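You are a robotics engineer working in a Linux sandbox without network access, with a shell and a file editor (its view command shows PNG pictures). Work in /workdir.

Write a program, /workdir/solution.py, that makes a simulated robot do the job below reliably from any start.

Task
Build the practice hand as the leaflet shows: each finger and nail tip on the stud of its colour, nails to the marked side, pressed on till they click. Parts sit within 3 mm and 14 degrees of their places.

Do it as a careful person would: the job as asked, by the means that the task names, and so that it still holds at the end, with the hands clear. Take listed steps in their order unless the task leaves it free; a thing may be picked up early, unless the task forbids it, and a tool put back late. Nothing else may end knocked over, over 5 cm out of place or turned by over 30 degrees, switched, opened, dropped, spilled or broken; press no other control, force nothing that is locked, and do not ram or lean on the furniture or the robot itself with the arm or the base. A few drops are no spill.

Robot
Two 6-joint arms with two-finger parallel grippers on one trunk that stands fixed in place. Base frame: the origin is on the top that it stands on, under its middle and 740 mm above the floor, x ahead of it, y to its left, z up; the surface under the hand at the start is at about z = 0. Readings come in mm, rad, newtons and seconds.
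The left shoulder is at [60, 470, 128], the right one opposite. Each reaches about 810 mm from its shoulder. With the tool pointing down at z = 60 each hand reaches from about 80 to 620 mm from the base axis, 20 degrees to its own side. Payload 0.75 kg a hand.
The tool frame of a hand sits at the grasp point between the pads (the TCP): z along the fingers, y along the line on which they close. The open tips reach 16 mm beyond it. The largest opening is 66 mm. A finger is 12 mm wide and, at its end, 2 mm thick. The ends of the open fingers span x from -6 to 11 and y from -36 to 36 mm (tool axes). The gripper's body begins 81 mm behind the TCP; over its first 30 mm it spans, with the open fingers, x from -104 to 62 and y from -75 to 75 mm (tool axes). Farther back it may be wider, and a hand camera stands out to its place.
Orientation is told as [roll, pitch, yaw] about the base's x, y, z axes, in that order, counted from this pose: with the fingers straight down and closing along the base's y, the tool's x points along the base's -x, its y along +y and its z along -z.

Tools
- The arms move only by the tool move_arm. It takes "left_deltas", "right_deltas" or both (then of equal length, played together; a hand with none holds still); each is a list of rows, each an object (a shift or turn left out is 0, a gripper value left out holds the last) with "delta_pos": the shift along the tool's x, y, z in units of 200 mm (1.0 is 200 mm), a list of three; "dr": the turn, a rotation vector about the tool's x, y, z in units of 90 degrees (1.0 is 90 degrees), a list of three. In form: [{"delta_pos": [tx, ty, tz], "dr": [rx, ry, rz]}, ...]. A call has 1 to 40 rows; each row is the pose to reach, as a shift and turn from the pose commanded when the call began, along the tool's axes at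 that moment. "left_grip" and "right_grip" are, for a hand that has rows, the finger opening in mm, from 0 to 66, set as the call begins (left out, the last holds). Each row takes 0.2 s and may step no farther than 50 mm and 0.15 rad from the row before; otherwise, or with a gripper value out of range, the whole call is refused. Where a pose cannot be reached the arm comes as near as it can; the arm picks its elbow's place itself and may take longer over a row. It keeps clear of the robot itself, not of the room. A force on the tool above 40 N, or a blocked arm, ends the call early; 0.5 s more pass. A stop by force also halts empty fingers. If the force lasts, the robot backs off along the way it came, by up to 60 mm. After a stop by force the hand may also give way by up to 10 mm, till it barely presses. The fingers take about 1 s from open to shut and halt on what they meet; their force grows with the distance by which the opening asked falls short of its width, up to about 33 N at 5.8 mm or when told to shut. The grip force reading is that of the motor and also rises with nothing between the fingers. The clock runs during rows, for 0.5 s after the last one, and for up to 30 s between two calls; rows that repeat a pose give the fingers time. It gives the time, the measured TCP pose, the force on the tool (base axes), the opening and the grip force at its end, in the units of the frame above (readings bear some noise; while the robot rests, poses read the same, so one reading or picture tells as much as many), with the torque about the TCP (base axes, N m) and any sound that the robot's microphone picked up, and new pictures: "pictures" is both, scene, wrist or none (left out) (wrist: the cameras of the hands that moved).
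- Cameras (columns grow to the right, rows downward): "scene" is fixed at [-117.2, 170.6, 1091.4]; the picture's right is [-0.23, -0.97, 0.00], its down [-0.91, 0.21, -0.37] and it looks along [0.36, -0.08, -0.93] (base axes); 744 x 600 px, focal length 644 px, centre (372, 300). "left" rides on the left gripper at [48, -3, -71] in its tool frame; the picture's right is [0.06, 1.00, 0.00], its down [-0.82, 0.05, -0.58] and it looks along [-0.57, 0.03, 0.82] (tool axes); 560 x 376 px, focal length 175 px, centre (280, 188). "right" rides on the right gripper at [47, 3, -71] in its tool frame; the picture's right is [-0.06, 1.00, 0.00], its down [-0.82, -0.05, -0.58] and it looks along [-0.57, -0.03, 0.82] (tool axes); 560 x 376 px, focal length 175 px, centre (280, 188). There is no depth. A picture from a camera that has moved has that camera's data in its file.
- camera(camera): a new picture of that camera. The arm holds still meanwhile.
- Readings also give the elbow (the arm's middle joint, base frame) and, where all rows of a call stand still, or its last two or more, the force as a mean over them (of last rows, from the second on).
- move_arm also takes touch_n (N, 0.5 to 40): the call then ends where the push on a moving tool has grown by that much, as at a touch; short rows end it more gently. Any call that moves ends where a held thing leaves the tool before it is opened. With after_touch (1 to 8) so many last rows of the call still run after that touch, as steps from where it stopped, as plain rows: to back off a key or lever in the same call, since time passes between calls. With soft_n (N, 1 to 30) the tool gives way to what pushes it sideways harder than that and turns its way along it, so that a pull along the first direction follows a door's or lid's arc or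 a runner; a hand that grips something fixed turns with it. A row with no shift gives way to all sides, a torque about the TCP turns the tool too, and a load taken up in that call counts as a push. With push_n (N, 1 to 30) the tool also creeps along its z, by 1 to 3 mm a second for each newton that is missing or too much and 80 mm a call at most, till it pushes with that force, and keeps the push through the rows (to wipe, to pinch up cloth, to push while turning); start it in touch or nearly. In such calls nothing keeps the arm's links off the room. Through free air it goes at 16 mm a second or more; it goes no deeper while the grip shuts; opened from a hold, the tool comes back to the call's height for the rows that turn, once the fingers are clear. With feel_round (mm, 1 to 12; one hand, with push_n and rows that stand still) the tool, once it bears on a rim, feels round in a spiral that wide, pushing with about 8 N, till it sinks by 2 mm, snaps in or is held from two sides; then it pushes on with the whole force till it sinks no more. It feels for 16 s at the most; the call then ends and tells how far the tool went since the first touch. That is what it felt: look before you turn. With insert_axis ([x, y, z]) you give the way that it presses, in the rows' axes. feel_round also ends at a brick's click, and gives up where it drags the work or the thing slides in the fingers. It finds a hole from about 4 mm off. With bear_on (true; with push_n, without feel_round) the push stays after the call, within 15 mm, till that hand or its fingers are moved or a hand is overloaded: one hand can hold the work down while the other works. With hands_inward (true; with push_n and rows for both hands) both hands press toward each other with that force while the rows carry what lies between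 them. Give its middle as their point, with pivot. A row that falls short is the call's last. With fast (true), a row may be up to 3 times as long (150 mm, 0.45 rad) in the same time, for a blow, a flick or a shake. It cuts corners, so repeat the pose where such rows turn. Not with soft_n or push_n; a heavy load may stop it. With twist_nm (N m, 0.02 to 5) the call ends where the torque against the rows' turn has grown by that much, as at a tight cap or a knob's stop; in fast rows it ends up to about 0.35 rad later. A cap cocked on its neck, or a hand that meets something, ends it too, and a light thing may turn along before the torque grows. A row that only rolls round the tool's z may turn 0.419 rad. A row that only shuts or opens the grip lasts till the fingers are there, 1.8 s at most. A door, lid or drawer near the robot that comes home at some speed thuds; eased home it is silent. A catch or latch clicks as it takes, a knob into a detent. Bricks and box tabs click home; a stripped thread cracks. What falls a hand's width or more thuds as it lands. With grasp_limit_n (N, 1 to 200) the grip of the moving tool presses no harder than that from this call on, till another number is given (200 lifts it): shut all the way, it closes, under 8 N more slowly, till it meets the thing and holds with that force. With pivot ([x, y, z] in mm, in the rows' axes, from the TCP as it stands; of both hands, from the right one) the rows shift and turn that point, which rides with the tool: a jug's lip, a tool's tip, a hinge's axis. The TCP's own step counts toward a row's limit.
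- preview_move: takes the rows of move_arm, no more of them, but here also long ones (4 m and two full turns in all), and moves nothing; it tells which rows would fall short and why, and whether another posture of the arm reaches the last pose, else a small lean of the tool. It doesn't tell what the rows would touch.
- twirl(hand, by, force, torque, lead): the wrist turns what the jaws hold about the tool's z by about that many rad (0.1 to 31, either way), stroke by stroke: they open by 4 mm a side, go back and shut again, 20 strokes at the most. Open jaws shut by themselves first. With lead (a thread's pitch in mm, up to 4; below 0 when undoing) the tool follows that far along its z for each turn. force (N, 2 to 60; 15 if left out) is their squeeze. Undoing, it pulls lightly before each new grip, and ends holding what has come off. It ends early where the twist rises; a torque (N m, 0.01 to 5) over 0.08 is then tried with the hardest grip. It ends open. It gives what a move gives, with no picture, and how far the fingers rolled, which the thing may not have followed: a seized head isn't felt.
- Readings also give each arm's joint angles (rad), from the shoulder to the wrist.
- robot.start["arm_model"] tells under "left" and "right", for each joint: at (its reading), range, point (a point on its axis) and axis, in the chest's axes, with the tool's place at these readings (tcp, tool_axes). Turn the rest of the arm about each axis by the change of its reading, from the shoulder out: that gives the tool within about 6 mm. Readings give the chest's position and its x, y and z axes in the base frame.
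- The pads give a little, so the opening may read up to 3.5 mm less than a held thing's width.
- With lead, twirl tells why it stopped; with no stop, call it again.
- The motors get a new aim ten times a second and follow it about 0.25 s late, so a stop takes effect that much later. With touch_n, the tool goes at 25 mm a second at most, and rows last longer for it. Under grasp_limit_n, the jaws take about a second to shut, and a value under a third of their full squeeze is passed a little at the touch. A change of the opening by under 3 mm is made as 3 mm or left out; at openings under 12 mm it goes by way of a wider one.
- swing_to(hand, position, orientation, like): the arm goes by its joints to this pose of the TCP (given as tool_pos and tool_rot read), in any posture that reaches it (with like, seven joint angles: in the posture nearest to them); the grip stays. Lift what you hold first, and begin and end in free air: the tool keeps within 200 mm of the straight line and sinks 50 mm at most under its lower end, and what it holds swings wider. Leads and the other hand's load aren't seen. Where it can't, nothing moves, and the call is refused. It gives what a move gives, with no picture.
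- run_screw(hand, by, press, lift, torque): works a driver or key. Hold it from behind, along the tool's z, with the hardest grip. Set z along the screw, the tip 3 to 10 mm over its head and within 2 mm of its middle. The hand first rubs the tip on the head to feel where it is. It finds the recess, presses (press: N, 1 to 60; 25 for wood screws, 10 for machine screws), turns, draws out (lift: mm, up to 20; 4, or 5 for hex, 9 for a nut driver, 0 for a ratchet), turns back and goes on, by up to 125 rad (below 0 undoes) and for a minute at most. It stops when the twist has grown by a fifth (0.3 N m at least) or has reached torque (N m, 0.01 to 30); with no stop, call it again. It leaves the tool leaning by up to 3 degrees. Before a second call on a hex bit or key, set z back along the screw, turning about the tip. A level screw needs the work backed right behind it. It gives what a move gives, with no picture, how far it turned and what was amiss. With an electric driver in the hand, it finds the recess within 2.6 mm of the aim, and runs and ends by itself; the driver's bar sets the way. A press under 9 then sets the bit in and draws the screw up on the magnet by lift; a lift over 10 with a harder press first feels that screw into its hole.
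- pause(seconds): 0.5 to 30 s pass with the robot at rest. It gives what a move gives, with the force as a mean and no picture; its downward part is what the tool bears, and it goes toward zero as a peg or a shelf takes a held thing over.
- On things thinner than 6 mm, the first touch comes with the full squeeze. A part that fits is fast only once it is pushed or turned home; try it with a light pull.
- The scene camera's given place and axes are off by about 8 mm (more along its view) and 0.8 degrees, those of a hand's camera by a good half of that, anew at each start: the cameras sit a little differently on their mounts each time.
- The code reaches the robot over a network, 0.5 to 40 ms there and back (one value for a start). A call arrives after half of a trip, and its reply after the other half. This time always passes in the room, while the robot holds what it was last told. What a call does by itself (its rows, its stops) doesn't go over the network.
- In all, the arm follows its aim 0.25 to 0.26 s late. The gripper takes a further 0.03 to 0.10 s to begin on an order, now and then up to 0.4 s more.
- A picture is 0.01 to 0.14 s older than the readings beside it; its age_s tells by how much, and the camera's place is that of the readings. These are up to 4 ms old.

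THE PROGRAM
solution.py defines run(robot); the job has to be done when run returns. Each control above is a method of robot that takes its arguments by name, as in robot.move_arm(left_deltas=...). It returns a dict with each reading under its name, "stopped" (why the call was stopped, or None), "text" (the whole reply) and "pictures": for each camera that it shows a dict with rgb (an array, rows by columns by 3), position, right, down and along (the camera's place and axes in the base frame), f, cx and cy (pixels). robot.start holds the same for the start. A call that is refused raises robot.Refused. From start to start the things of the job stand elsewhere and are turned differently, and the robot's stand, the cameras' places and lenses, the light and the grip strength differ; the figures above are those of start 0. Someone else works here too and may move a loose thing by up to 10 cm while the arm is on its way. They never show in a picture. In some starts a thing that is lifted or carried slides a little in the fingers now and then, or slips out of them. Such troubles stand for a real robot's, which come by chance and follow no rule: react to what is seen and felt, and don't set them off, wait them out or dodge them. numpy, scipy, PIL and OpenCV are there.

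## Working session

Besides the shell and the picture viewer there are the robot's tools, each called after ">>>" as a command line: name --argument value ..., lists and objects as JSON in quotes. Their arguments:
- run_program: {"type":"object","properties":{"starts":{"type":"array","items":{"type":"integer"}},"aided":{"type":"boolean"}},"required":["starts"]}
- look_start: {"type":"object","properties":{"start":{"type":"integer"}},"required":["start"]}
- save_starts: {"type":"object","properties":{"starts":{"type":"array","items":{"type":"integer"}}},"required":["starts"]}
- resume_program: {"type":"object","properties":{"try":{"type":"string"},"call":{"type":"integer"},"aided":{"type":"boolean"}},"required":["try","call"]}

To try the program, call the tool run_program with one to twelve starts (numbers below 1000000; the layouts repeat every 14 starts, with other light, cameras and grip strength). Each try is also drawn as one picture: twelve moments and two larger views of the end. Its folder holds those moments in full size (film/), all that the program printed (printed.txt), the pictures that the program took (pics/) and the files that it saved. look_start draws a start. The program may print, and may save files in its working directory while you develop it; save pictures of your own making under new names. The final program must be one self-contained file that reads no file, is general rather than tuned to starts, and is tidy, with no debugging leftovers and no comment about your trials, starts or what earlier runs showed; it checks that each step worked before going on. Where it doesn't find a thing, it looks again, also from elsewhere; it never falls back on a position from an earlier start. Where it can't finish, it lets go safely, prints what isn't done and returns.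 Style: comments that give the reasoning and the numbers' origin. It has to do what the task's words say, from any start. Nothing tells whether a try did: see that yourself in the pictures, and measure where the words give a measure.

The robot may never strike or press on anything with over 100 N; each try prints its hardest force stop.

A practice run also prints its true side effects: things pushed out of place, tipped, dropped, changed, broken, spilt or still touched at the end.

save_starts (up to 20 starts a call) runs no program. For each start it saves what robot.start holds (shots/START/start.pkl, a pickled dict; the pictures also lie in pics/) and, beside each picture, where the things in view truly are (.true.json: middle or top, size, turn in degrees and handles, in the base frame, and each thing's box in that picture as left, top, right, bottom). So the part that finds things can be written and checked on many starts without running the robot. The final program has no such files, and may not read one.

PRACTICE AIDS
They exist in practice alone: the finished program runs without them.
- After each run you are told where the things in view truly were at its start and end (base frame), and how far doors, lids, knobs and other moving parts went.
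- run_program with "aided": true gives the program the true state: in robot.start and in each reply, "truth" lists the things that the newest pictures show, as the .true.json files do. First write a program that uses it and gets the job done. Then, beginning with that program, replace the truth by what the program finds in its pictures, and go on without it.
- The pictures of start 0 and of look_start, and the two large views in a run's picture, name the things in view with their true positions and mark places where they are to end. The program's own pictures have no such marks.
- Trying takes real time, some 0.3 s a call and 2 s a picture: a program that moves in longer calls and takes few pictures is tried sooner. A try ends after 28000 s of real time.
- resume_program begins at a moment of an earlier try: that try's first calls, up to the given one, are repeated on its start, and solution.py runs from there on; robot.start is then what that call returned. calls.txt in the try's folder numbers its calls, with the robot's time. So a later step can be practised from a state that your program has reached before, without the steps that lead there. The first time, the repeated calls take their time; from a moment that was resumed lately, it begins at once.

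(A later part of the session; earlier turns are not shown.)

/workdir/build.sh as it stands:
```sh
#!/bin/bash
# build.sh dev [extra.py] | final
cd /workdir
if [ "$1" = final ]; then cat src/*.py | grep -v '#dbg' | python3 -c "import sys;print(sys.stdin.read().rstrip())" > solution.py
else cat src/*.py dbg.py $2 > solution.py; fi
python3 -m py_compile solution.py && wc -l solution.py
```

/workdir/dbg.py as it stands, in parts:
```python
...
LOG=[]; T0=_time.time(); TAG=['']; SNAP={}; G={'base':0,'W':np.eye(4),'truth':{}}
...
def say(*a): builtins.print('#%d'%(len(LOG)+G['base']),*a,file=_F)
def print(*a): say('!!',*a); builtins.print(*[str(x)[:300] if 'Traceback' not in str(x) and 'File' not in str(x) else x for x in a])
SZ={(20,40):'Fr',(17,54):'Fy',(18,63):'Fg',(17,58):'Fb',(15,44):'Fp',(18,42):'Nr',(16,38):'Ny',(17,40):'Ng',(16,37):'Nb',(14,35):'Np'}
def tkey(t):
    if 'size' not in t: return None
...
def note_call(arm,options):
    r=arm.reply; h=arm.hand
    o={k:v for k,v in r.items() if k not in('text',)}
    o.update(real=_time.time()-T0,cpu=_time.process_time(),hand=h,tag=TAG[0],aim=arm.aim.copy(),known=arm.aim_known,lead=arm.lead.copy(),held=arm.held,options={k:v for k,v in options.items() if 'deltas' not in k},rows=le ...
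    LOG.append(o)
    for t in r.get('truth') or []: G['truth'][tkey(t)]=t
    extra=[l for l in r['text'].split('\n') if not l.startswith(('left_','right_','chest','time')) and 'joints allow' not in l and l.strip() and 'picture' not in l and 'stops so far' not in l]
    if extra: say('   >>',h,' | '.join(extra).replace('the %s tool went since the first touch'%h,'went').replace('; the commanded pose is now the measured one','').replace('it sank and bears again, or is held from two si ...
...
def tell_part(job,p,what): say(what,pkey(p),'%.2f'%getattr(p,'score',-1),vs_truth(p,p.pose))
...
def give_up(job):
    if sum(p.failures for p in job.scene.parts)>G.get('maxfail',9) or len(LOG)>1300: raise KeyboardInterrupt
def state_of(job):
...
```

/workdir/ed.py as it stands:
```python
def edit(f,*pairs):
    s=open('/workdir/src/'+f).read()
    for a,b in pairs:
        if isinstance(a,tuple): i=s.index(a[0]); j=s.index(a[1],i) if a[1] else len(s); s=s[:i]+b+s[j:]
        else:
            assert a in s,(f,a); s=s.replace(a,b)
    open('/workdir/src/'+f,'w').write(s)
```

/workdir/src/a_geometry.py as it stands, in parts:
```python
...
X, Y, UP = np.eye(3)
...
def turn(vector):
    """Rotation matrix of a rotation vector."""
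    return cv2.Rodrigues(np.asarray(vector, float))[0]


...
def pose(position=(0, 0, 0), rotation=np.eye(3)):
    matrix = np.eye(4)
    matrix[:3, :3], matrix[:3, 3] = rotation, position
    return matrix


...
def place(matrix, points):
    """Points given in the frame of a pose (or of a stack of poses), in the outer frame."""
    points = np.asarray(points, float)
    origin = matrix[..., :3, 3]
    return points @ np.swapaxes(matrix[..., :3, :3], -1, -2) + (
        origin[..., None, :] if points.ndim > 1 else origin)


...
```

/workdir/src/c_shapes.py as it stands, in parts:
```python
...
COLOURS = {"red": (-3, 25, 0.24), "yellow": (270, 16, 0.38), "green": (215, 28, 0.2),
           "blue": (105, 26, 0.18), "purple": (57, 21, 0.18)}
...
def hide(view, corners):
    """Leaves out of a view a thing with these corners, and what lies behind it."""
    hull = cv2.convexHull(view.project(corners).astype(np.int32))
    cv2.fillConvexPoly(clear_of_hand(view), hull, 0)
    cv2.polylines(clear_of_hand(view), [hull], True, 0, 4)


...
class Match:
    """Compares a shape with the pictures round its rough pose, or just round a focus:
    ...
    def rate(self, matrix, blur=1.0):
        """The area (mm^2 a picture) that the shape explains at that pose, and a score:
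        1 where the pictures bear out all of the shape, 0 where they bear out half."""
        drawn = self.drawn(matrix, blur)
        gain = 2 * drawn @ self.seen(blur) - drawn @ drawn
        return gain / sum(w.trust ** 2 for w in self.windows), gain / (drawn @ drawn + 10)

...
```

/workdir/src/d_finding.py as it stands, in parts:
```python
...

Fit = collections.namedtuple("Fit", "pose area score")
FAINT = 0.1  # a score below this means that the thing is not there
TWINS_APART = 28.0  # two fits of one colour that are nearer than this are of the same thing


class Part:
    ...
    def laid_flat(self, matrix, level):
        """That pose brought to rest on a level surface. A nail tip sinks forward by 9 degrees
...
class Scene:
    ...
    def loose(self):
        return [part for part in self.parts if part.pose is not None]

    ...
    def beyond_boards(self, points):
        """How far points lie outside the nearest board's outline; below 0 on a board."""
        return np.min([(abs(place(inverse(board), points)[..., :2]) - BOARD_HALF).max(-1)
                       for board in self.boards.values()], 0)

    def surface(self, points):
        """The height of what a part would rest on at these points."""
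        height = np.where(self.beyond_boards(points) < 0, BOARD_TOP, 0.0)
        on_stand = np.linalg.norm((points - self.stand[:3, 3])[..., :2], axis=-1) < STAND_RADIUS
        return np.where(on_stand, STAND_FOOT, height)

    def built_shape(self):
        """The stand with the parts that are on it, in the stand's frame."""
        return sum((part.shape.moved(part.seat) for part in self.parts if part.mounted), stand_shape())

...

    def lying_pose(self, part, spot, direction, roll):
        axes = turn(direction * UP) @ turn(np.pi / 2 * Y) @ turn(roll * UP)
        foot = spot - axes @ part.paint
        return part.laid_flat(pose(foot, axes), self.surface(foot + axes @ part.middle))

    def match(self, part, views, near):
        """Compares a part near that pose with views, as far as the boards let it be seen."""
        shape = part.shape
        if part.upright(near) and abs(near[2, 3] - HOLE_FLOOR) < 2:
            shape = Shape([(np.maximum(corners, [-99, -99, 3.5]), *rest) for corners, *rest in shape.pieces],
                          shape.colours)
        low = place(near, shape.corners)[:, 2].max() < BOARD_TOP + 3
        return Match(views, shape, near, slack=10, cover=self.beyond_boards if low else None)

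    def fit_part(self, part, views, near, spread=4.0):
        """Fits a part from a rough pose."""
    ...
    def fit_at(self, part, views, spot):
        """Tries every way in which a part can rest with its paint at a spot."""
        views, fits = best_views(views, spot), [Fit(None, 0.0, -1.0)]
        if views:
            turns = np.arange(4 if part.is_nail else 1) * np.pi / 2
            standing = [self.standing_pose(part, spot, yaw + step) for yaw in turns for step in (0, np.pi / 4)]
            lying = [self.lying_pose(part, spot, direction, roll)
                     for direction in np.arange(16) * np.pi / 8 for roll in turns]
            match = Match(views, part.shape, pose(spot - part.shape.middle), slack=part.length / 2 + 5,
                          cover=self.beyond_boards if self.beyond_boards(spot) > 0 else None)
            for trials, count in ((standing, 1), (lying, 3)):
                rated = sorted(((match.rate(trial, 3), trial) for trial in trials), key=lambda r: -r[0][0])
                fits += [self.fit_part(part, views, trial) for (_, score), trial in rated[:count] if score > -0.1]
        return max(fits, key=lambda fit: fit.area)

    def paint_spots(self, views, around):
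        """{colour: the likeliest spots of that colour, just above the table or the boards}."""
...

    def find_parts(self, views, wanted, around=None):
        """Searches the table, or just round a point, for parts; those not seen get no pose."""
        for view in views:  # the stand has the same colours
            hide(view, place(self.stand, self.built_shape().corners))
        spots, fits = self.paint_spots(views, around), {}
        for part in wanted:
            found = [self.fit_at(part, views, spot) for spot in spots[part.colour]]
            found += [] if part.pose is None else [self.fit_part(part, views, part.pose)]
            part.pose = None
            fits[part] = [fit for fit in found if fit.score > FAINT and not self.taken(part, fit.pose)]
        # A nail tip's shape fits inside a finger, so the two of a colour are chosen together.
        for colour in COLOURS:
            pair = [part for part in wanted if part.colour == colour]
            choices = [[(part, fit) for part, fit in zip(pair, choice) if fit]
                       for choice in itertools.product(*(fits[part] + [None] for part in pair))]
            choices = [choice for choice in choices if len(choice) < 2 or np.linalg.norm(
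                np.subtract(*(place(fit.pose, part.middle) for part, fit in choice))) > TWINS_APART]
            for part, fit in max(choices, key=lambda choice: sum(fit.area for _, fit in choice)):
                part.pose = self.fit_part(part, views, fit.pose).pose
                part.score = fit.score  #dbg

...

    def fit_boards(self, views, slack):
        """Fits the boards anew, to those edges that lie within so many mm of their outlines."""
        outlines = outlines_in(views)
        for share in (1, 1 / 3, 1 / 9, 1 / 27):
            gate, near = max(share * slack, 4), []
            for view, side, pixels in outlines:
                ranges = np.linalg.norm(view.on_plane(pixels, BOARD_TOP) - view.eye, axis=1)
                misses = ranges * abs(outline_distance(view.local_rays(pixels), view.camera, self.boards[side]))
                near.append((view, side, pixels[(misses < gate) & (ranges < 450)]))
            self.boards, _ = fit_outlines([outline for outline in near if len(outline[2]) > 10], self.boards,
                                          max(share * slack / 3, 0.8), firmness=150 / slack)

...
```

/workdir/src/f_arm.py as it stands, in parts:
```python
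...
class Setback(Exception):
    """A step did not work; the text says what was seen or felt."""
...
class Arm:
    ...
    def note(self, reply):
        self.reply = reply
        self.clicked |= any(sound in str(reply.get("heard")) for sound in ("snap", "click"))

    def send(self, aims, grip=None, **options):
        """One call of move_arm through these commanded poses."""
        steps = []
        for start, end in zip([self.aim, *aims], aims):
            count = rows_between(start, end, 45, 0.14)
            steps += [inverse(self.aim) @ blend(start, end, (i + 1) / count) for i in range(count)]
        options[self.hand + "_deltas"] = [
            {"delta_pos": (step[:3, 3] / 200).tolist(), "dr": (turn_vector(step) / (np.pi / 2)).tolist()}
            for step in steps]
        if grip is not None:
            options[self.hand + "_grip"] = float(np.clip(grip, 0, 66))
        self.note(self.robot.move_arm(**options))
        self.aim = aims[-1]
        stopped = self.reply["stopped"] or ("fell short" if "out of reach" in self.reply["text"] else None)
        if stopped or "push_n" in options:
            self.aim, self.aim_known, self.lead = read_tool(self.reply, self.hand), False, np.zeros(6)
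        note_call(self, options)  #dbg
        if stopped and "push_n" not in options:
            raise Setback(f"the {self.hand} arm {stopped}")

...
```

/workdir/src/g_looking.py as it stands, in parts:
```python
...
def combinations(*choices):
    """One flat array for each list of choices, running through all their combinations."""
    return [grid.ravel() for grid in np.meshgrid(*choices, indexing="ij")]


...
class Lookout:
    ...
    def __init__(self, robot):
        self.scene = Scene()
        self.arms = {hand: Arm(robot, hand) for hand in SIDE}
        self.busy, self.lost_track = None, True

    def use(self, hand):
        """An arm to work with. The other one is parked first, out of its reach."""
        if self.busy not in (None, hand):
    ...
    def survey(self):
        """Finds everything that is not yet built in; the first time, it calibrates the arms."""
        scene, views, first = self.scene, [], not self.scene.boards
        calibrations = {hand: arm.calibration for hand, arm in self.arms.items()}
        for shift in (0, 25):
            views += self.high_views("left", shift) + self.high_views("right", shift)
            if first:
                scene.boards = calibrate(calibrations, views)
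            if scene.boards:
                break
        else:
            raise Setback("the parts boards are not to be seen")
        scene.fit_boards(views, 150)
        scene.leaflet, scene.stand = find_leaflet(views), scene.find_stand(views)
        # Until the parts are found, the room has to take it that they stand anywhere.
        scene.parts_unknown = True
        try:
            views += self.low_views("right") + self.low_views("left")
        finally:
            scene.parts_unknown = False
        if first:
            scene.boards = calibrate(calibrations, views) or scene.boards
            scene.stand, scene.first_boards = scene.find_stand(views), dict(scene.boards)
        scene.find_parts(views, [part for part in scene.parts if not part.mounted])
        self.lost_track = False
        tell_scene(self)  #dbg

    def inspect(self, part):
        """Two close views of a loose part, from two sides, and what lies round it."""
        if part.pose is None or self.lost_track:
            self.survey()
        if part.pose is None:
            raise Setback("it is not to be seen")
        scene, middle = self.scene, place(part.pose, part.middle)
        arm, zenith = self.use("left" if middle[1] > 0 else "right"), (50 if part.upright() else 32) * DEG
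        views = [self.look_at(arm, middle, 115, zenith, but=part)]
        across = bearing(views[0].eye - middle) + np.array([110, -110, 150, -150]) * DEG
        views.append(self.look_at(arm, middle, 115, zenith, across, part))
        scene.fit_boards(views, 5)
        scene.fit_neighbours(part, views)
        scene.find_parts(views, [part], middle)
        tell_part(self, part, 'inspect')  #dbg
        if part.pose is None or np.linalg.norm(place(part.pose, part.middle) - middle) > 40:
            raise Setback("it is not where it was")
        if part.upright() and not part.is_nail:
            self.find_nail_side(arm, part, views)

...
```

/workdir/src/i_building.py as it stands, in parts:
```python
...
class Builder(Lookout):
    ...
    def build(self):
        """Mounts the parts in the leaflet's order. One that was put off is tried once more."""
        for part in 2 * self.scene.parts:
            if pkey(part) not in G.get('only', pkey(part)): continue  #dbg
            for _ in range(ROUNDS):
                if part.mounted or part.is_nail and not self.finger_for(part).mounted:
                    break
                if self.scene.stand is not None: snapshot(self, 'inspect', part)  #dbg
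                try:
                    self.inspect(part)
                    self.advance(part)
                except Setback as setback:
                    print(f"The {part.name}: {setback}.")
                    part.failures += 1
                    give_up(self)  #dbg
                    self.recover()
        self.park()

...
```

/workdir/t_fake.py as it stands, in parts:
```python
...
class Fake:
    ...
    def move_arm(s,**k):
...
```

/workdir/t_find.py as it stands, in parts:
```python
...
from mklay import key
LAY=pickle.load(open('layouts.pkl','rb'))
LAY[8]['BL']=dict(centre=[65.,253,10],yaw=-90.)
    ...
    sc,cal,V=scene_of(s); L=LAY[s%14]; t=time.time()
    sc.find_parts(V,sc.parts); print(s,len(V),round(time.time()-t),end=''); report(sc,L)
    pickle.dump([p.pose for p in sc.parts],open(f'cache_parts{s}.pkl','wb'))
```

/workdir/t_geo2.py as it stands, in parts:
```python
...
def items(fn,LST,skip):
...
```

View /workdir/v/a.png

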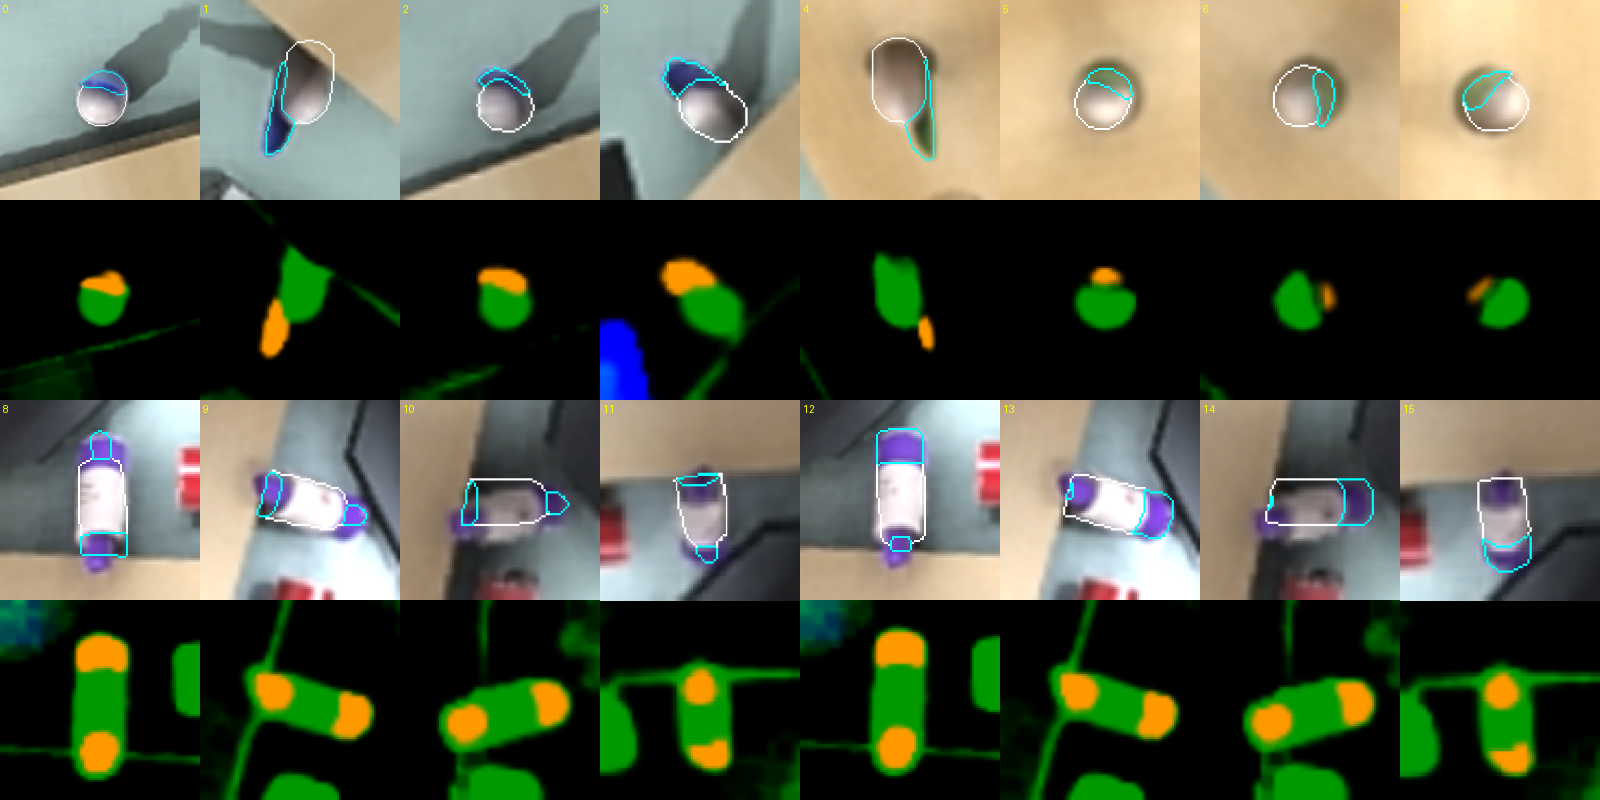

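```bash
cd /workdir; grep -h "inspect [FN]. " runs/018_start12/printed.txt | awk '{print $3,$4}' | tr '\n' ';'; python3 - <<'E'
import pickle
L=pickle.load(open('layouts.pkl','rb'))
print()
for s in range(14):
    print(s,[(k,t['tilt'],t['centre'][2]) for k,t in L[s].items() if k[0] in 'FN' and 'tilt' in t and (t['tilt'] not in (0,89,90,91,99,98,100) or (t['tilt']>5 and t['centre'][2]>11))])
from ed import edit
edit('d_finding.py',
(("    def lying_pose(","    def match("),'''    def lying_pose(self, part, spot, direction, roll):
        """Lying with its paint at that spot; an end that reaches over a board is propped up."""
        axes = turn(direction * UP) @ turn(np.pi / 2 * Y) @ turn(roll * UP)
        foot = spot - axes @ part.paint
        flat = part.laid_flat(pose(foot, axes), self.surface(foot + axes @ part.middle))
        ends = self.surface(place(flat, np.outer((2, part.length - 2), UP)))
        rise = np.arctan2(ends[1] - ends[0], part.length)
        middle = np.r_[place(flat, part.middle)[:2], ends.mean() + part.radius]
        propped = pose(middle, turn(rise * np.cross(axes[:, 2], UP)) @ axes) @ pose(-part.middle)
        return flat, propped if rise else None

'''),
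(("            lying = [self.lying_pose","        return max(fits, key"),'''            lying, propped = zip(*(self.lying_pose(part, spot, direction, roll)
                                   for direction in np.arange(16) * np.pi / 8 for roll in turns))
            cover = self.beyond_boards if self.beyond_boards(spot) > 0 else None
            for trials, count, cover in ((standing, 1, None), (lying, 3, cover), (propped, 1, None)):
                match = Match(views, part.shape, pose(spot - part.shape.middle), part.length / 2 + 5, cover=cover)
                rated = sorted(((match.rate(trial, 3), trial) for trial in trials if trial is not None),
                               key=lambda pair: -pair[0][0])
                fits += [self.fit_part(part, views, trial) for (_, score), trial in rated[:count] if score > -0.2]
'''),
(("    def find_parts(","    def fit_boards"),'''    def find_parts(self, views, wanted, least, around=None):
        """Searches the table, or just round a point, for parts. One that is not seen with
        at least that score gets no pose."""
        for view in views:  # the stand has the same colours
            hide(view, place(self.stand, self.built_shape().corners))
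        spots, found = self.paint_spots(views, around), []
        for part in wanted:
            fits = [self.fit_at(part, views, spot) for spot in spots[part.colour]]
            fits += [] if part.pose is None else [self.fit_part(part, views, part.pose)]
            found += [Sighting(part, place(fit.pose, part.middle), fit) for fit in fits if fit.score > least]
            part.pose = None

        def doubtful(one):
            """Something else is known to be there, or a closer look has found nothing there."""
            rivals = [other.middle for other in found
                      if other.part.colour != one.part.colour and other.fit.area > one.fit.area]
            rivals += [place(other.pose, other.middle) for other in self.loose()]
            return any(np.linalg.norm(point - one.middle) < 12 for point in rivals + one.part.ruled_out)

        found = [one for one in found if not doubtful(one)]
        # A nail tip's shape fits inside a finger, so the two of a colour are chosen together.
        for colour in COLOURS:
            own = [one for one in found if one.part.colour == colour]
            choices = [[one] for one in own] + [
                [a, b] for a, b in itertools.combinations(own, 2)
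                if a.part is not b.part and np.linalg.norm(a.middle - b.middle) > 28]
            for part, _, fit in max(choices, key=lambda choice: sum(one.fit.area for one in choice), default=[]):
                part.pose = self.fit_part(part, views, fit.pose).pose
                part.score = fit.score  #dbg

'''),
("TWINS_APART = 28.0  # two fits of one colour that are nearer than this are of the same thing\n",""),
('Fit = collections.namedtuple("Fit", "pose area score")\n','Fit = collections.namedtuple("Fit", "pose area score")\nSighting = collections.namedtuple("Sighting", "part middle fit")\n'))
E
sed -i 's/sc.find_parts(V,sc.parts)/sc.find_parts(V,sc.parts,0)/' t_find.py
export OMP_NUM_THREADS=1 OPENBLAS_NUM_THREADS=1; (python3 t_find.py 0 1 2 3 5 > /tmp/f1.txt 2>&1 &) ; python3 t_find.py 8 9 11 12 13 > /tmp/f2.txt 2>&1; sleep 12; cat /tmp/f1.txt /tmp/f2.txt
```

```text
Fr 0.92;Fr 0.81;Fr 0.83;Fr 0.54;Fy 0.86;Fy 0.76;Fy 0.61;Fg 0.89;Fg 0.89;Fg 0.86;Fg 0.88;Fb 0.92;Fb 0.79;Fb 0.79;Fb 0.74;Fp 0.91;Ny 1.00;Ng 0.93;Ng 0.86;Ng 0.80;Ng 0.78;Ng 0.78;Ng 0.59;Nb 0.83;Nb 0.85;Nb 0.81;Nb 0.81;Nb 0.80;Nb 0.82;Np 0.97;Np 1.11;Np 0.98;Np 0.89;Np 0.82;Np 0.83;
0 [('Nb', 87, 8.0)]
1 [('Ng', 87, 9.0), ('Ny', 86, 9.0)]
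2 []
3 [('Nr', 87, 10.0)]
4 [('Fb', 72, 16.0)]
5 [('Ng', 86, 9.0)]
6 [('Nb', 87, 8.0), ('Ng', 86, 9.0)]
7 []
8 [('Ng', 88, 9.0)]
9 [('Ng', 87, 9.0)]
10 [('Ng', 86, 9.0), ('Fy', 90, 28.0)]
11 [('Fp', 64, 16.0)]
12 [('Ng', 86, 9.0)]
13 []
8 24 28   Fr 0.80; Fy 0.92; Fg 0.87; Fb 1.03; Fp 0.86; Nr 0.81; Ny 0.84; Ng 0.74; Nb 0.95; Np 0.75
9 24 24   Fr 1.01; Fy 0.77; Fg 0.81; Fb 1.06; Fp 0.98; Nr 0.90; Ny 0.73; Ng 0.91; Nb 0.85; Np 0.78
11 19 23   Fr 0.71; Fy 0.66; Fg 0.89; Fb 0.92; Fp 1.04; Nr 0.76; Ny 0.82 !! e[-1. -1.  1.] tilt 90/99 yaw 0; Ng 0.35; Nb 1.08; Np 0.60
12 24 26   Fr 0.94; Fy 0.79; Fg 0.86; Fb 1.06; Fp 0.94; Nr 0.96; Ny 0.78; Ng 1.02; Nb 0.83; Np 0.79
13 24 23   Fr 0.46; Fy 0.89; Fg 0.57; Fb 0.97; Fp 0.84; Nr 0.83; Ny 0.89; Ng 0.94; Nb 0.69; Np 0.78
```

```bash
cd /workdir; cat /tmp/f1.txt; python3 - <<'E'
from ed import edit
edit('g_looking.py',
("""        self.busy, self.lost_track = None, True
""","""        self.busy, self.lost_track = None, True
        # Each look round is made from somewhat elsewhere than the one before.
        self.shifts = itertools.cycle((0, 25, -20, 45))
"""),
("""        for shift in (0, 25):
            views +=""","""        for shift in itertools.islice(self.shifts, 2):
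            views +="""),
("""        scene.find_parts(views, [part for part in scene.parts if not part.mounted])
""","""        scene.find_parts(views, [part for part in scene.parts if not part.mounted], least=0.0)
"""),
("""        if part.pose is None:
            raise Setback("it is not to be seen")
""","""        if part.pose is None:
            part.ruled_out.clear()
            raise Setback("it is not to be seen")
"""),
("""        scene.find_parts(views, [part], middle)
        tell_part(self, part, 'inspect')  #dbg
        if part.pose is None or np.linalg.norm(place(part.pose, part.middle) - middle) > 40:
            raise Setback("it is not where it was")
""","""        # Close up a part scores 0.5 and more; in a poor light less will have to do.
        scene.find_parts(views, [part], max(0.4 - 0.1 * part.failures, FAINT), middle)
        tell_part(self, part, 'inspect')  #dbg
        if part.pose is None:
            part.ruled_out.append(middle)
        if part.pose is None or np.linalg.norm(place(part.pose, part.middle) - middle) > 40:
            raise Setback("it is not where it was")
        part.ruled_out.clear()
"""))
edit('f_arm.py',("""        self.note(self.robot.move_arm(**options))
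""","""        try:
            self.note(self.robot.move_arm(**options))
        except self.robot.Refused as refusal:
            raise Setback(f"the {self.hand} arm refused: {refusal}") from refusal
"""))
edit('i_building.py',("""                except Setback as setback:
                    print(f"The {part.name}: {setback}.")
""","""                except (Setback, ValueError, cv2.error) as setback:
                    if not isinstance(setback, Setback): say(traceback.format_exc())  #dbg
                    print(f"The {part.name}: {setback}.")
"""))
s=open('dbg.py').read()
s=s.replace("    LOG.append(o)\n","    LOG.append(o)\n    if _time.time()-T0>G.get('maxtime',4500) and arm.held is None: raise KeyboardInterrupt\n")
s=s.replace("or len(LOG)>1300","or len(LOG)>1800").replace("G.get('maxfail',9)","G.get('maxfail',12)")
s=s.replace("def print(*a): say('!!',*a); builtins.print(*[str(x)[:300] if 'Traceback' not in str(x) and 'File' not in str(x) else x for x in a])",
"def print(*a):\n    say('!!',*a)\n    if str(a[0]).startswith(('END','GAVE')) or 'File' in str(a[0]): builtins.print(*a)")
open('dbg.py','w').write(s)
E
./build.sh dev
```

```text
0 19 20   Fr 0.85; Fy 0.64; Fg 0.69; Fb 0.84; Fp 0.85; Nr 0.96; Ny 0.91; Ng 0.07 !! e[2. 3. 0.] tilt 0/0 yaw -1; Nb 0.79; Np 0.58
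1 24 32   Fr 0.90; Fy 0.77; Fg 0.93; Fb 0.78; Fp 0.96; Nr 0.98 !! e[-2.  2. -1.] tilt 94/90 yaw 0; Ny 0.52; Ng 1.01; Nb 0.88; Np 0.87
2 23 29   Fr 0.76; Fy 0.50; Fg 0.78; Fb 0.81; Fp 0.66; Nr 0.85; Ny 0.84; Ng 0.33; Nb 0.72; Np 0.54 !! e[2. 0. 1.] tilt 91/99 yaw 0
3 18 28   Fr 0.90; Fy 0.54; Fg 0.66; Fb 0.96; Fp 0.94; Nr 0.87; Ny 0.72; Ng 0.83; Nb 0.50; Np 0.88
5 24 32   Fr 0.69; Fy 0.78; Fg 0.81; Fb 0.83; Fp 0.80; Nr 0.84; Ny 0.80; Ng 0.84; Nb 0.88; Np 0.77
2168 solution.py
```

>>> run_program --starts '[14,15,16,17,18,19,20,21,22,23,24,25]' --aided true

```text
start 14: the program ran to its end; ended at 2781 s after 964 calls; force stops 2, the hardest at 51 N; side effects: none; picture: runs/019_start14/film.png
truly, at the start (base frame, mm): practice hand stand middle [256.0, 11.0, 57.0], turned 96.0 degrees; practice thumb middle [120.0, 213.0, 35.0], turned -90.0 degrees; nail tip middle [332.0, -281.0, 8.0], turned -178.0 degrees; yellow banded finger middle [205.0, 213.0, 42.0], turned -55.0 degrees; nail tip middle [189.0, -315.0, 7.0], turned -89.0 degrees; green banded finger middle [165.0, 293.0, 47.0], turned 127.0 degrees; nail tip middle [169.0, -174.0, 35.0], turned -32.0 degrees; blue banded finger middle [178.0, 348.0, 8.0], turned 95.0 degrees; nail tip middle [0.0, -118.0, 8.0], turned -64.0 degrees; purple banded finger middle [273.0, 136.0, 7.0], turned 68.0 degrees; nail tip middle [32.0, -254.0, 6.0], turned -166.0 degrees; towel middle [420.0, 779.0, 20.0], its own corners [[343.0, 677.0, 22.0], [397.0, 792.0, 2.0], [340.0, 905.0, 8.0], [535.0, 748.0, 3.0]], 36% lying open; practice hand parts board middle [165.0, 253.0, 10.0], turned -90.0 degrees; practice hand parts board middle [168.0, -213.0, 10.0], turned -92.0 degrees; tray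 middle [170.0, 767.0, 11.0], turned -90.0 degrees
truly, at the end (base frame, mm): practice hand stand middle [221.0, -82.0, 71.0], turned 70.0 degrees; practice thumb middle [203.0, -128.0, 115.0], turned 72.0 degrees; nail tip middle [203.0, -122.0, 145.0], turned 76.0 degrees; yellow banded finger middle [213.0, -91.0, 149.0], turned 70.0 degrees; nail tip middle [213.0, -83.0, 186.0], turned 76.0 degrees; green banded finger middle [220.0, -69.0, 148.0], turned 72.0 degrees; nail tip middle [167.0, -161.0, 35.0], turned -32.0 degrees; blue banded finger middle [228.0, -48.0, 141.0], turned 71.0 degrees; nail tip middle [0.0, -118.0, 8.0], turned -64.0 degrees; purple banded finger middle [235.0, -29.0, 129.0], turned 67.0 degrees; nail tip middle [32.0, -254.0, 6.0], turned -165.0 degrees; practice hand parts board middle [165.0, -200.0, 10.0], turned -91.0 degrees; practice hand leaflet middle [471.0, -75.0, 133.0], turned -95.0 degrees; practice hand parts board middle [165.0, 252.0, 10.0], turned -90.0 degrees
GAVE UP
END calls 964 real 4501 cpu 307 mounted 6 failures 10

start 15: the simulator could not run this start; take another

start 16: the program ran to its end; ended at 2788 s after 986 calls; force stops 1, the hardest at 42 N; side effects: none; picture: runs/019_start16/film.png
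truly, at the start (base frame, mm): practice hand stand middle [147.0, -27.0, 57.0], turned -82.0 degrees; practice thumb middle [63.0, 184.0, 35.0], turned -96.0 degrees; nail tip middle [5.0, -204.0, 8.0], turned 11.0 degrees; yellow banded finger middle [51.0, 112.0, 8.0], turned -87.0 degrees; nail tip middle [54.0, -220.0, 34.0], turned -93.0 degrees; green banded finger middle [195.0, 251.0, 47.0], turned -116.0 degrees; nail tip middle [119.0, -170.0, 8.0], turned 101.0 degrees; blue banded finger middle [-14.0, 283.0, 8.0], turned -18.0 degrees; nail tip middle [227.0, -170.0, 7.0], turned 95.0 degrees; purple banded finger middle [262.0, 301.0, 7.0], turned 33.0 degrees; nail tip middle [-20.0, -296.0, 6.0], turned 157.0 degrees; towel middle [370.0, 729.0, 20.0], its own corners [[292.0, 627.0, 22.0], [346.0, 742.0, 2.0], [290.0, 855.0, 8.0], [485.0, 698.0, 3.0]], 36% lying open; practice hand parts board middle [132.0, -264.0, 10.0], turned -93.0 degrees; practice hand leaflet middle [419.0, -72.0, 133.0], turned -93.0 degrees
truly, at the end (base frame, mm): practice hand stand middle [125.0, -18.0, 57.0], turned -109.0 degrees; practice thumb middle [143.0, 36.0, 90.0], turned -111.0 degrees; nail tip middle [143.0, 36.0, 121.0], turned -114.0 degrees; yellow banded finger middle [133.0, 7.0, 131.0], turned -110.0 degrees; nail tip middle [259.0, -84.0, 19.0], turned -81.0 degrees; green banded finger middle [126.0, -14.0, 136.0], turned -104.0 degrees; nail tip middle [119.0, -171.0, 7.0], turned 114.0 degrees; blue banded finger middle [119.0, -36.0, 133.0], turned -109.0 degrees; nail tip middle [227.0, -170.0, 7.0], turned 95.0 degrees; purple banded finger middle [111.0, -58.0, 126.0], turned -103.0 degrees; nail tip middle [-20.0, -296.0, 6.0], turned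 157.0 degrees; practice hand leaflet middle [419.0, -72.0, 133.0], turned -93.0 degrees; practice hand parts board middle [144.0, -266.0, 10.0], turned -94.0 degrees; practice hand parts board middle [126.0, 220.0, 10.0], turned -98.0 degrees
GAVE UP
END calls 986 real 4322 cpu 316 mounted 6 failures 13

start 17: the program did not end by itself; ended at 114 s after 53 calls; force stops 0; side effects: none; picture: runs/019_start17/film.png
truly, at the start (base frame, mm): practice hand stand middle [257.0, 44.0, 57.0], turned -116.0 degrees; practice thumb middle [295.0, 300.0, 10.0], turned -169.0 degrees; nail tip middle [273.0, -346.0, 10.0], turned 136.0 degrees; yellow banded finger middle [208.0, 205.0, 42.0], turned -53.0 degrees; nail tip middle [80.0, -148.0, 7.0], turned -79.0 degrees; green banded finger middle [245.0, 286.0, 47.0], turned -108.0 degrees; nail tip middle [154.0, -126.0, 7.0], turned -77.0 degrees; blue banded finger middle [28.0, 197.0, 8.0], turned -173.0 degrees; nail tip middle [228.0, -177.0, 34.0], turned -156.0 degrees; purple banded finger middle [125.0, 203.0, 37.0], turned -111.0 degrees; nail tip middle [203.0, -127.0, 6.0], turned -98.0 degrees; practice hand parts board middle [156.0, -229.0, 10.0], turned -81.0 degrees; towel middle [420.0, 779.0, 20.0], its own corners [[342.0, 677.0, 22.0], [396.0, 792.0, 2.0], [340.0, 905.0, 8.0], [535.0, 748.0, 3.0]], 36% lying open; practice hand parts board middle [166.0, 244.0, 10.0], turned -88.0 degrees
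truly, at the end (base frame, mm): practice hand stand middle [257.0, 44.0, 57.0], turned -116.0 degrees; nail tip middle [273.0, -346.0, 10.0], turned 136.0 degrees; yellow banded finger middle [208.0, 205.0, 42.0], turned -53.0 degrees; nail tip middle [80.0, -148.0, 7.0], turned -79.0 degrees; green banded finger middle [245.0, 286.0, 47.0], turned -108.0 degrees; nail tip middle [154.0, -126.0, 7.0], turned -77.0 degrees; blue banded finger middle [28.0, 197.0, 8.0], turned -173.0 degrees; nail tip middle [228.0, -177.0, 34.0], turned -156.0 degrees; purple banded finger middle [125.0, 203.0, 37.0], turned -111.0 degrees; nail tip middle [203.0, -127.0, 6.0], turned -98.0 degrees; practice hand parts board middle [166.0, 244.0, 10.0], turned -88.0 degrees; practice hand leaflet middle [486.0, 78.0, 133.0], turned -81.0 degrees; practice hand parts board middle [156.0, -229.0, 10.0], turned -81.0 degrees

start 18: the simulator could not run this start; take another

start 19: the program ran to its end; ended at 2792 s after 1032 calls; force stops 0; side effects: none; picture: runs/019_start19/film.png
truly, at the start (base frame, mm): practice hand stand middle [188.0, -30.0, 57.0], turned 102.0 degrees; practice thumb middle [30.0, 123.0, 10.0], turned -180.0 degrees; nail tip middle [31.0, -207.0, 8.0], turned 27.0 degrees; yellow banded finger middle [214.0, 99.0, 8.0], turned -96.0 degrees; nail tip middle [35.0, -274.0, 8.0], turned 172.0 degrees; green banded finger middle [155.0, 300.0, 9.0], turned 87.0 degrees; blue banded finger middle [106.0, 92.0, 8.0], turned -105.0 degrees; nail tip middle [245.0, -227.0, 34.0], turned -165.0 degrees; purple banded finger middle [37.0, 292.0, 8.0], turned -180.0 degrees; nail tip middle [287.0, -175.0, 6.0], turned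 -161.0 degrees; practice hand parts board middle [165.0, -267.0, 10.0], turned -90.0 degrees; towel middle [420.0, 729.0, 20.0], its own corners [[343.0, 627.0, 22.0], [397.0, 742.0, 2.0], [340.0, 855.0, 8.0], [535.0, 698.0, 3.0]], 36% lying open; tray middle [170.0, 717.0, 11.0], turned -90.0 degrees; practice hand parts board middle [165.0, 203.0, 10.0], turned -90.0 degrees
truly, at the end (base frame, mm): practice hand stand middle [160.0, -52.0, 57.0], turned 132.0 degrees; yellow banded finger middle [178.0, -73.0, 131.0], turned 139.0 degrees; nail tip middle [35.0, -274.0, 8.0], turned 172.0 degrees; green banded finger middle [163.0, -56.0, 136.0], turned 133.0 degrees; blue banded finger middle [148.0, -38.0, 133.0], turned 131.0 degrees; nail tip middle [245.0, -228.0, 34.0], turned -164.0 degrees; purple banded finger middle [132.0, -21.0, 126.0], turned 136.0 degrees; nail tip middle [287.0, -175.0, 6.0], turned -161.0 degrees; practice hand parts board middle [179.0, 186.0, 10.0], turned -88.0 degrees; practice hand leaflet middle [497.0, -9.0, 133.0], turned -83.0 degrees; practice hand parts board middle [166.0, -270.0, 10.0], turned -89.0 degrees
GAVE UP
END calls 1032 real 4503 cpu 274 mounted 5 failures 8

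start 20: the program ran to its end; ended at 2122 s after 685 calls; force stops 1, the hardest at 40 N; side effects: none; picture: runs/019_start20/film.png
truly, at the start (base frame, mm): practice hand stand middle [152.0, 24.0, 57.0], turned -90.0 degrees; practice thumb middle [126.0, 206.0, 35.0], turned -87.0 degrees; nail tip middle [203.0, -257.0, 36.0], turned -121.0 degrees; yellow banded finger middle [211.0, 210.0, 42.0], turned -52.0 degrees; nail tip middle [44.0, -310.0, 7.0], turned -88.0 degrees; green banded finger middle [249.0, 349.0, 9.0], turned 86.0 degrees; nail tip middle [304.0, -144.0, 9.0], turned 2.0 degrees; blue banded finger middle [189.0, 359.0, 8.0], turned 90.0 degrees; nail tip middle [60.0, -101.0, 8.0], turned -74.0 degrees; purple banded finger middle [301.0, 256.0, 7.0], turned 6.0 degrees; nail tip middle [245.0, -179.0, 33.0], turned 31.0 degrees; practice hand parts board middle [163.0, -217.0, 10.0], turned -91.0 degrees; towel middle [420.0, 779.0, 20.0], its own corners [[343.0, 677.0, 22.0], [397.0, 792.0, 2.0], [340.0, 905.0, 8.0], [535.0, 748.0, 3.0]], 36% lying open; practice hand parts board middle [169.0, 248.0, 10.0], turned -87.0 degrees
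truly, at the end (base frame, mm): practice hand stand middle [152.0, 24.0, 57.0], turned -91.0 degrees; practice thumb middle [153.0, 82.0, 90.0], turned -89.0 degrees; nail tip middle [203.0, -257.0, 36.0], turned -121.0 degrees; yellow banded finger middle [153.0, 52.0, 131.0], turned -92.0 degrees; nail tip middle [44.0, -310.0, 7.0], turned -88.0 degrees; nail tip middle [304.0, -144.0, 9.0], turned 2.0 degrees; nail tip middle [60.0, -101.0, 8.0], turned -74.0 degrees; nail tip middle [245.0, -179.0, 33.0], turned 31.0 degrees; practice hand parts board middle [280.0, 318.0, 25.0], turned -75.0 degrees; practice hand leaflet middle [476.0, 14.0, 133.0], turned -80.0 degrees; practice hand parts board middle [163.0, -217.0, 10.0], turned -91.0 degrees
GAVE UP
END calls 685 real 3442 cpu 295 mounted 2 failures 13

start 21: the simulator could not run this start; take another

start 22: the program ran to its end; ended at 1222 s after 434 calls; force stops 0; side effects: none; picture: runs/019_start22/film.png
truly, at the start (base frame, mm): practice hand stand middle [148.0, 6.0, 57.0], turned -100.0 degrees; practice thumb middle [20.0, 213.0, 35.0], turned -90.0 degrees; nail tip middle [105.0, -257.0, 36.0], turned -120.0 degrees; yellow banded finger middle [105.0, 213.0, 42.0], turned -55.0 degrees; nail tip middle [199.0, -183.0, 7.0], turned 12.0 degrees; green banded finger middle [126.0, 349.0, 9.0], turned -99.0 degrees; nail tip middle [111.0, -311.0, 9.0], turned 93.0 degrees; blue banded finger middle [55.0, 352.0, 8.0], turned 94.0 degrees; nail tip middle [137.0, -78.0, 7.0], turned 94.0 degrees; purple banded finger middle [210.0, 196.0, 7.0], turned -14.0 degrees; nail tip middle [118.0, -113.0, 6.0], turned 78.0 degrees; towel middle [320.0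, 779.0, 20.0], its own corners [[242.0, 677.0, 22.0], [296.0, 792.0, 2.0], [240.0, 905.0, 8.0], [435.0, 748.0, 3.0]], 36% lying open; practice hand parts board middle [65.0, -217.0, 10.0], turned -90.0 degrees; practice hand leaflet middle [381.0, 72.0, 133.0], turned -102.0 degrees; practice hand parts board middle [65.0, 253.0, 10.0], turned -90.0 degrees
truly, at the end (base frame, mm): practice hand stand middle [144.0, 11.0, 57.0], turned -100.0 degrees; practice thumb middle [154.0, 68.0, 90.0], turned -93.0 degrees; nail tip middle [19.0, -161.0, 41.0], turned -106.0 degrees; yellow banded finger middle [149.0, 38.0, 131.0], turned -98.0 degrees; nail tip middle [199.0, -183.0, 7.0], turned 12.0 degrees; green banded finger middle [126.0, 349.0, 9.0], turned -99.0 degrees; nail tip middle [111.0, -311.0, 9.0], turned 92.0 degrees; blue banded finger middle [140.0, -8.0, 133.0], turned -98.0 degrees; nail tip middle [137.0, -78.0, 7.0], turned 90.0 degrees; purple banded finger middle [136.0, -30.0, 126.0], turned -103.0 degrees; nail tip middle [118.0, -113.0, 6.0], turned 78.0 degrees; practice hand parts board middle [65.0, -217.0, 10.0], turned -90.0 degrees; practice hand parts board middle [71.0, 218.0, 10.0], turned -91.0 degrees; practice hand leaflet middle [381.0, 72.0, 133.0], turned -102.0 degrees
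GAVE UP
END calls 434 real 2404 cpu 178 mounted 4 failures 13

start 23: the program ran to its end; ended at 2533 s after 967 calls; force stops 0; side effects: none; picture: runs/019_start23/film.png
truly, at the start (base frame, mm): practice hand stand middle [141.0, 28.0, 57.0], turned -7.0 degrees; practice thumb middle [94.0, 205.0, 35.0], turned -80.0 degrees; nail tip middle [64.0, -118.0, 8.0], turned -116.0 degrees; yellow banded finger middle [178.0, 219.0, 42.0], turned -45.0 degrees; nail tip middle [172.0, -311.0, 7.0], turned 78.0 degrees; green banded finger middle [204.0, 305.0, 47.0], turned -100.0 degrees; nail tip middle [243.0, -112.0, 9.0], turned 72.0 degrees; blue banded finger middle [46.0, 278.0, 44.0], turned -10.0 degrees; nail tip middle [246.0, -200.0, 7.0], turned 23.0 degrees; purple banded finger middle [108.0, 342.0, 8.0], turned -82.0 degrees; nail tip middle [72.0, -330.0, 7.0], turned 57.0 degrees; towel middle [370.0, 779.0, 20.0], its own corners [[293.0, 677.0, 22.0], [347.0, 792.0, 2.0], [290.0, 905.0, 8.0], [485.0, 748.0, 3.0]], 36% lying open; practice hand parts board middle [115.0, -217.0, 10.0], turned -90.0 degrees; practice hand parts board middle [132.0, 252.0, 10.0], turned -80.0 degrees
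truly, at the end (base frame, mm): practice hand stand middle [149.0, 31.0, 57.0], turned 0.0 degrees; practice thumb middle [91.0, 31.0, 90.0], turned 7.0 degrees; nail tip middle [91.0, 30.0, 121.0], turned 3.0 degrees; yellow banded finger middle [122.0, 31.0, 131.0], turned 6.0 degrees; nail tip middle [122.0, 31.0, 167.0], turned 6.0 degrees; green banded finger middle [145.0, 31.0, 136.0], turned 3.0 degrees; nail tip middle [145.0, 31.0, 177.0], turned 12.0 degrees; blue banded finger middle [168.0, 31.0, 133.0], turned 0.0 degrees; nail tip middle [168.0, 31.0, 171.0], turned -5.0 degrees; purple banded finger middle [191.0, 31.0, 126.0], turned -3.0 degrees; nail tip middle [190.0, 31.0, 156.0], turned 6.0 degrees; practice hand parts board middle [136.0, 237.0, 10.0], turned -80.0 degrees; practice hand parts board middle [105.0, -201.0, 10.0], turned -90.0 degrees; practice hand leaflet middle [419.0, 19.0, 133.0], turned -86.0 degrees
END calls 967 real 4239 cpu 233 mounted 10 failures 11

start 24: the simulator could not run this start; take another

start 25: the program ran to its end; ended at 2235 s after 820 calls; force stops 2, the hardest at 50 N; side effects: none; picture: runs/019_start25/film.png
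truly, at the start (base frame, mm): practice hand stand middle [164.0, 28.0, 57.0], turned 75.0 degrees; nail tip middle [205.0, -257.0, 36.0], turned -120.0 degrees; yellow banded finger middle [246.0, 156.0, 8.0], turned 96.0 degrees; nail tip middle [235.0, -337.0, 7.0], turned 59.0 degrees; green banded finger middle [317.0, 222.0, 9.0], turned 22.0 degrees; nail tip middle [165.0, -177.0, 35.0], turned -30.0 degrees; blue banded finger middle [301.0, 179.0, 8.0], turned 8.0 degrees; nail tip middle [208.0, -115.0, 7.0], turned 89.0 degrees; purple banded finger middle [125.0, 353.0, 16.0], turned -161.0 degrees; nail tip middle [23.0, -262.0, 6.0], turned 159.0 degrees; practice hand parts board middle [165.0, -217.0, 10.0], turned -90.0 degrees; towel middle [420.0, 779.0, 20.0], its own corners [[343.0, 677.0, 22.0], [397.0, 792.0, 2.0], [340.0, 905.0, 8.0], [535.0, 748.0, 3.0]], 36% lying open; practice hand parts board middle [165.0, 253.0, 10.0], turned -90.0 degrees; tray middle [170.0, 767.0, 11.0], turned -90.0 degrees
truly, at the end (base frame, mm): practice hand stand middle [249.0, -150.0, 77.0], turned -175.0 degrees; practice thumb middle [307.0, -145.0, 110.0], turned -170.0 degrees; nail tip middle [307.0, -145.0, 141.0], turned -168.0 degrees; yellow banded finger middle [276.0, -148.0, 151.0], turned -164.0 degrees; nail tip middle [368.0, -275.0, 19.0], turned 152.0 degrees; green banded finger middle [254.0, -149.0, 156.0], turned -174.0 degrees; nail tip middle [163.0, -175.0, 35.0], turned -32.0 degrees; blue banded finger middle [231.0, -151.0, 153.0], turned -173.0 degrees; purple banded finger middle [124.0, 359.0, 7.0], turned 169.0 degrees; nail tip middle [22.0, -262.0, 6.0], turned 164.0 degrees; practice hand parts board middle [162.0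, -213.0, 10.0], turned -94.0 degrees; practice hand leaflet middle [454.0, 24.0, 133.0], turned -84.0 degrees; practice hand parts board middle [166.0, 230.0, 10.0], turned -89.0 degrees
GAVE UP
END calls 820 real 3820 cpu 254 mounted 5 failures 13
```

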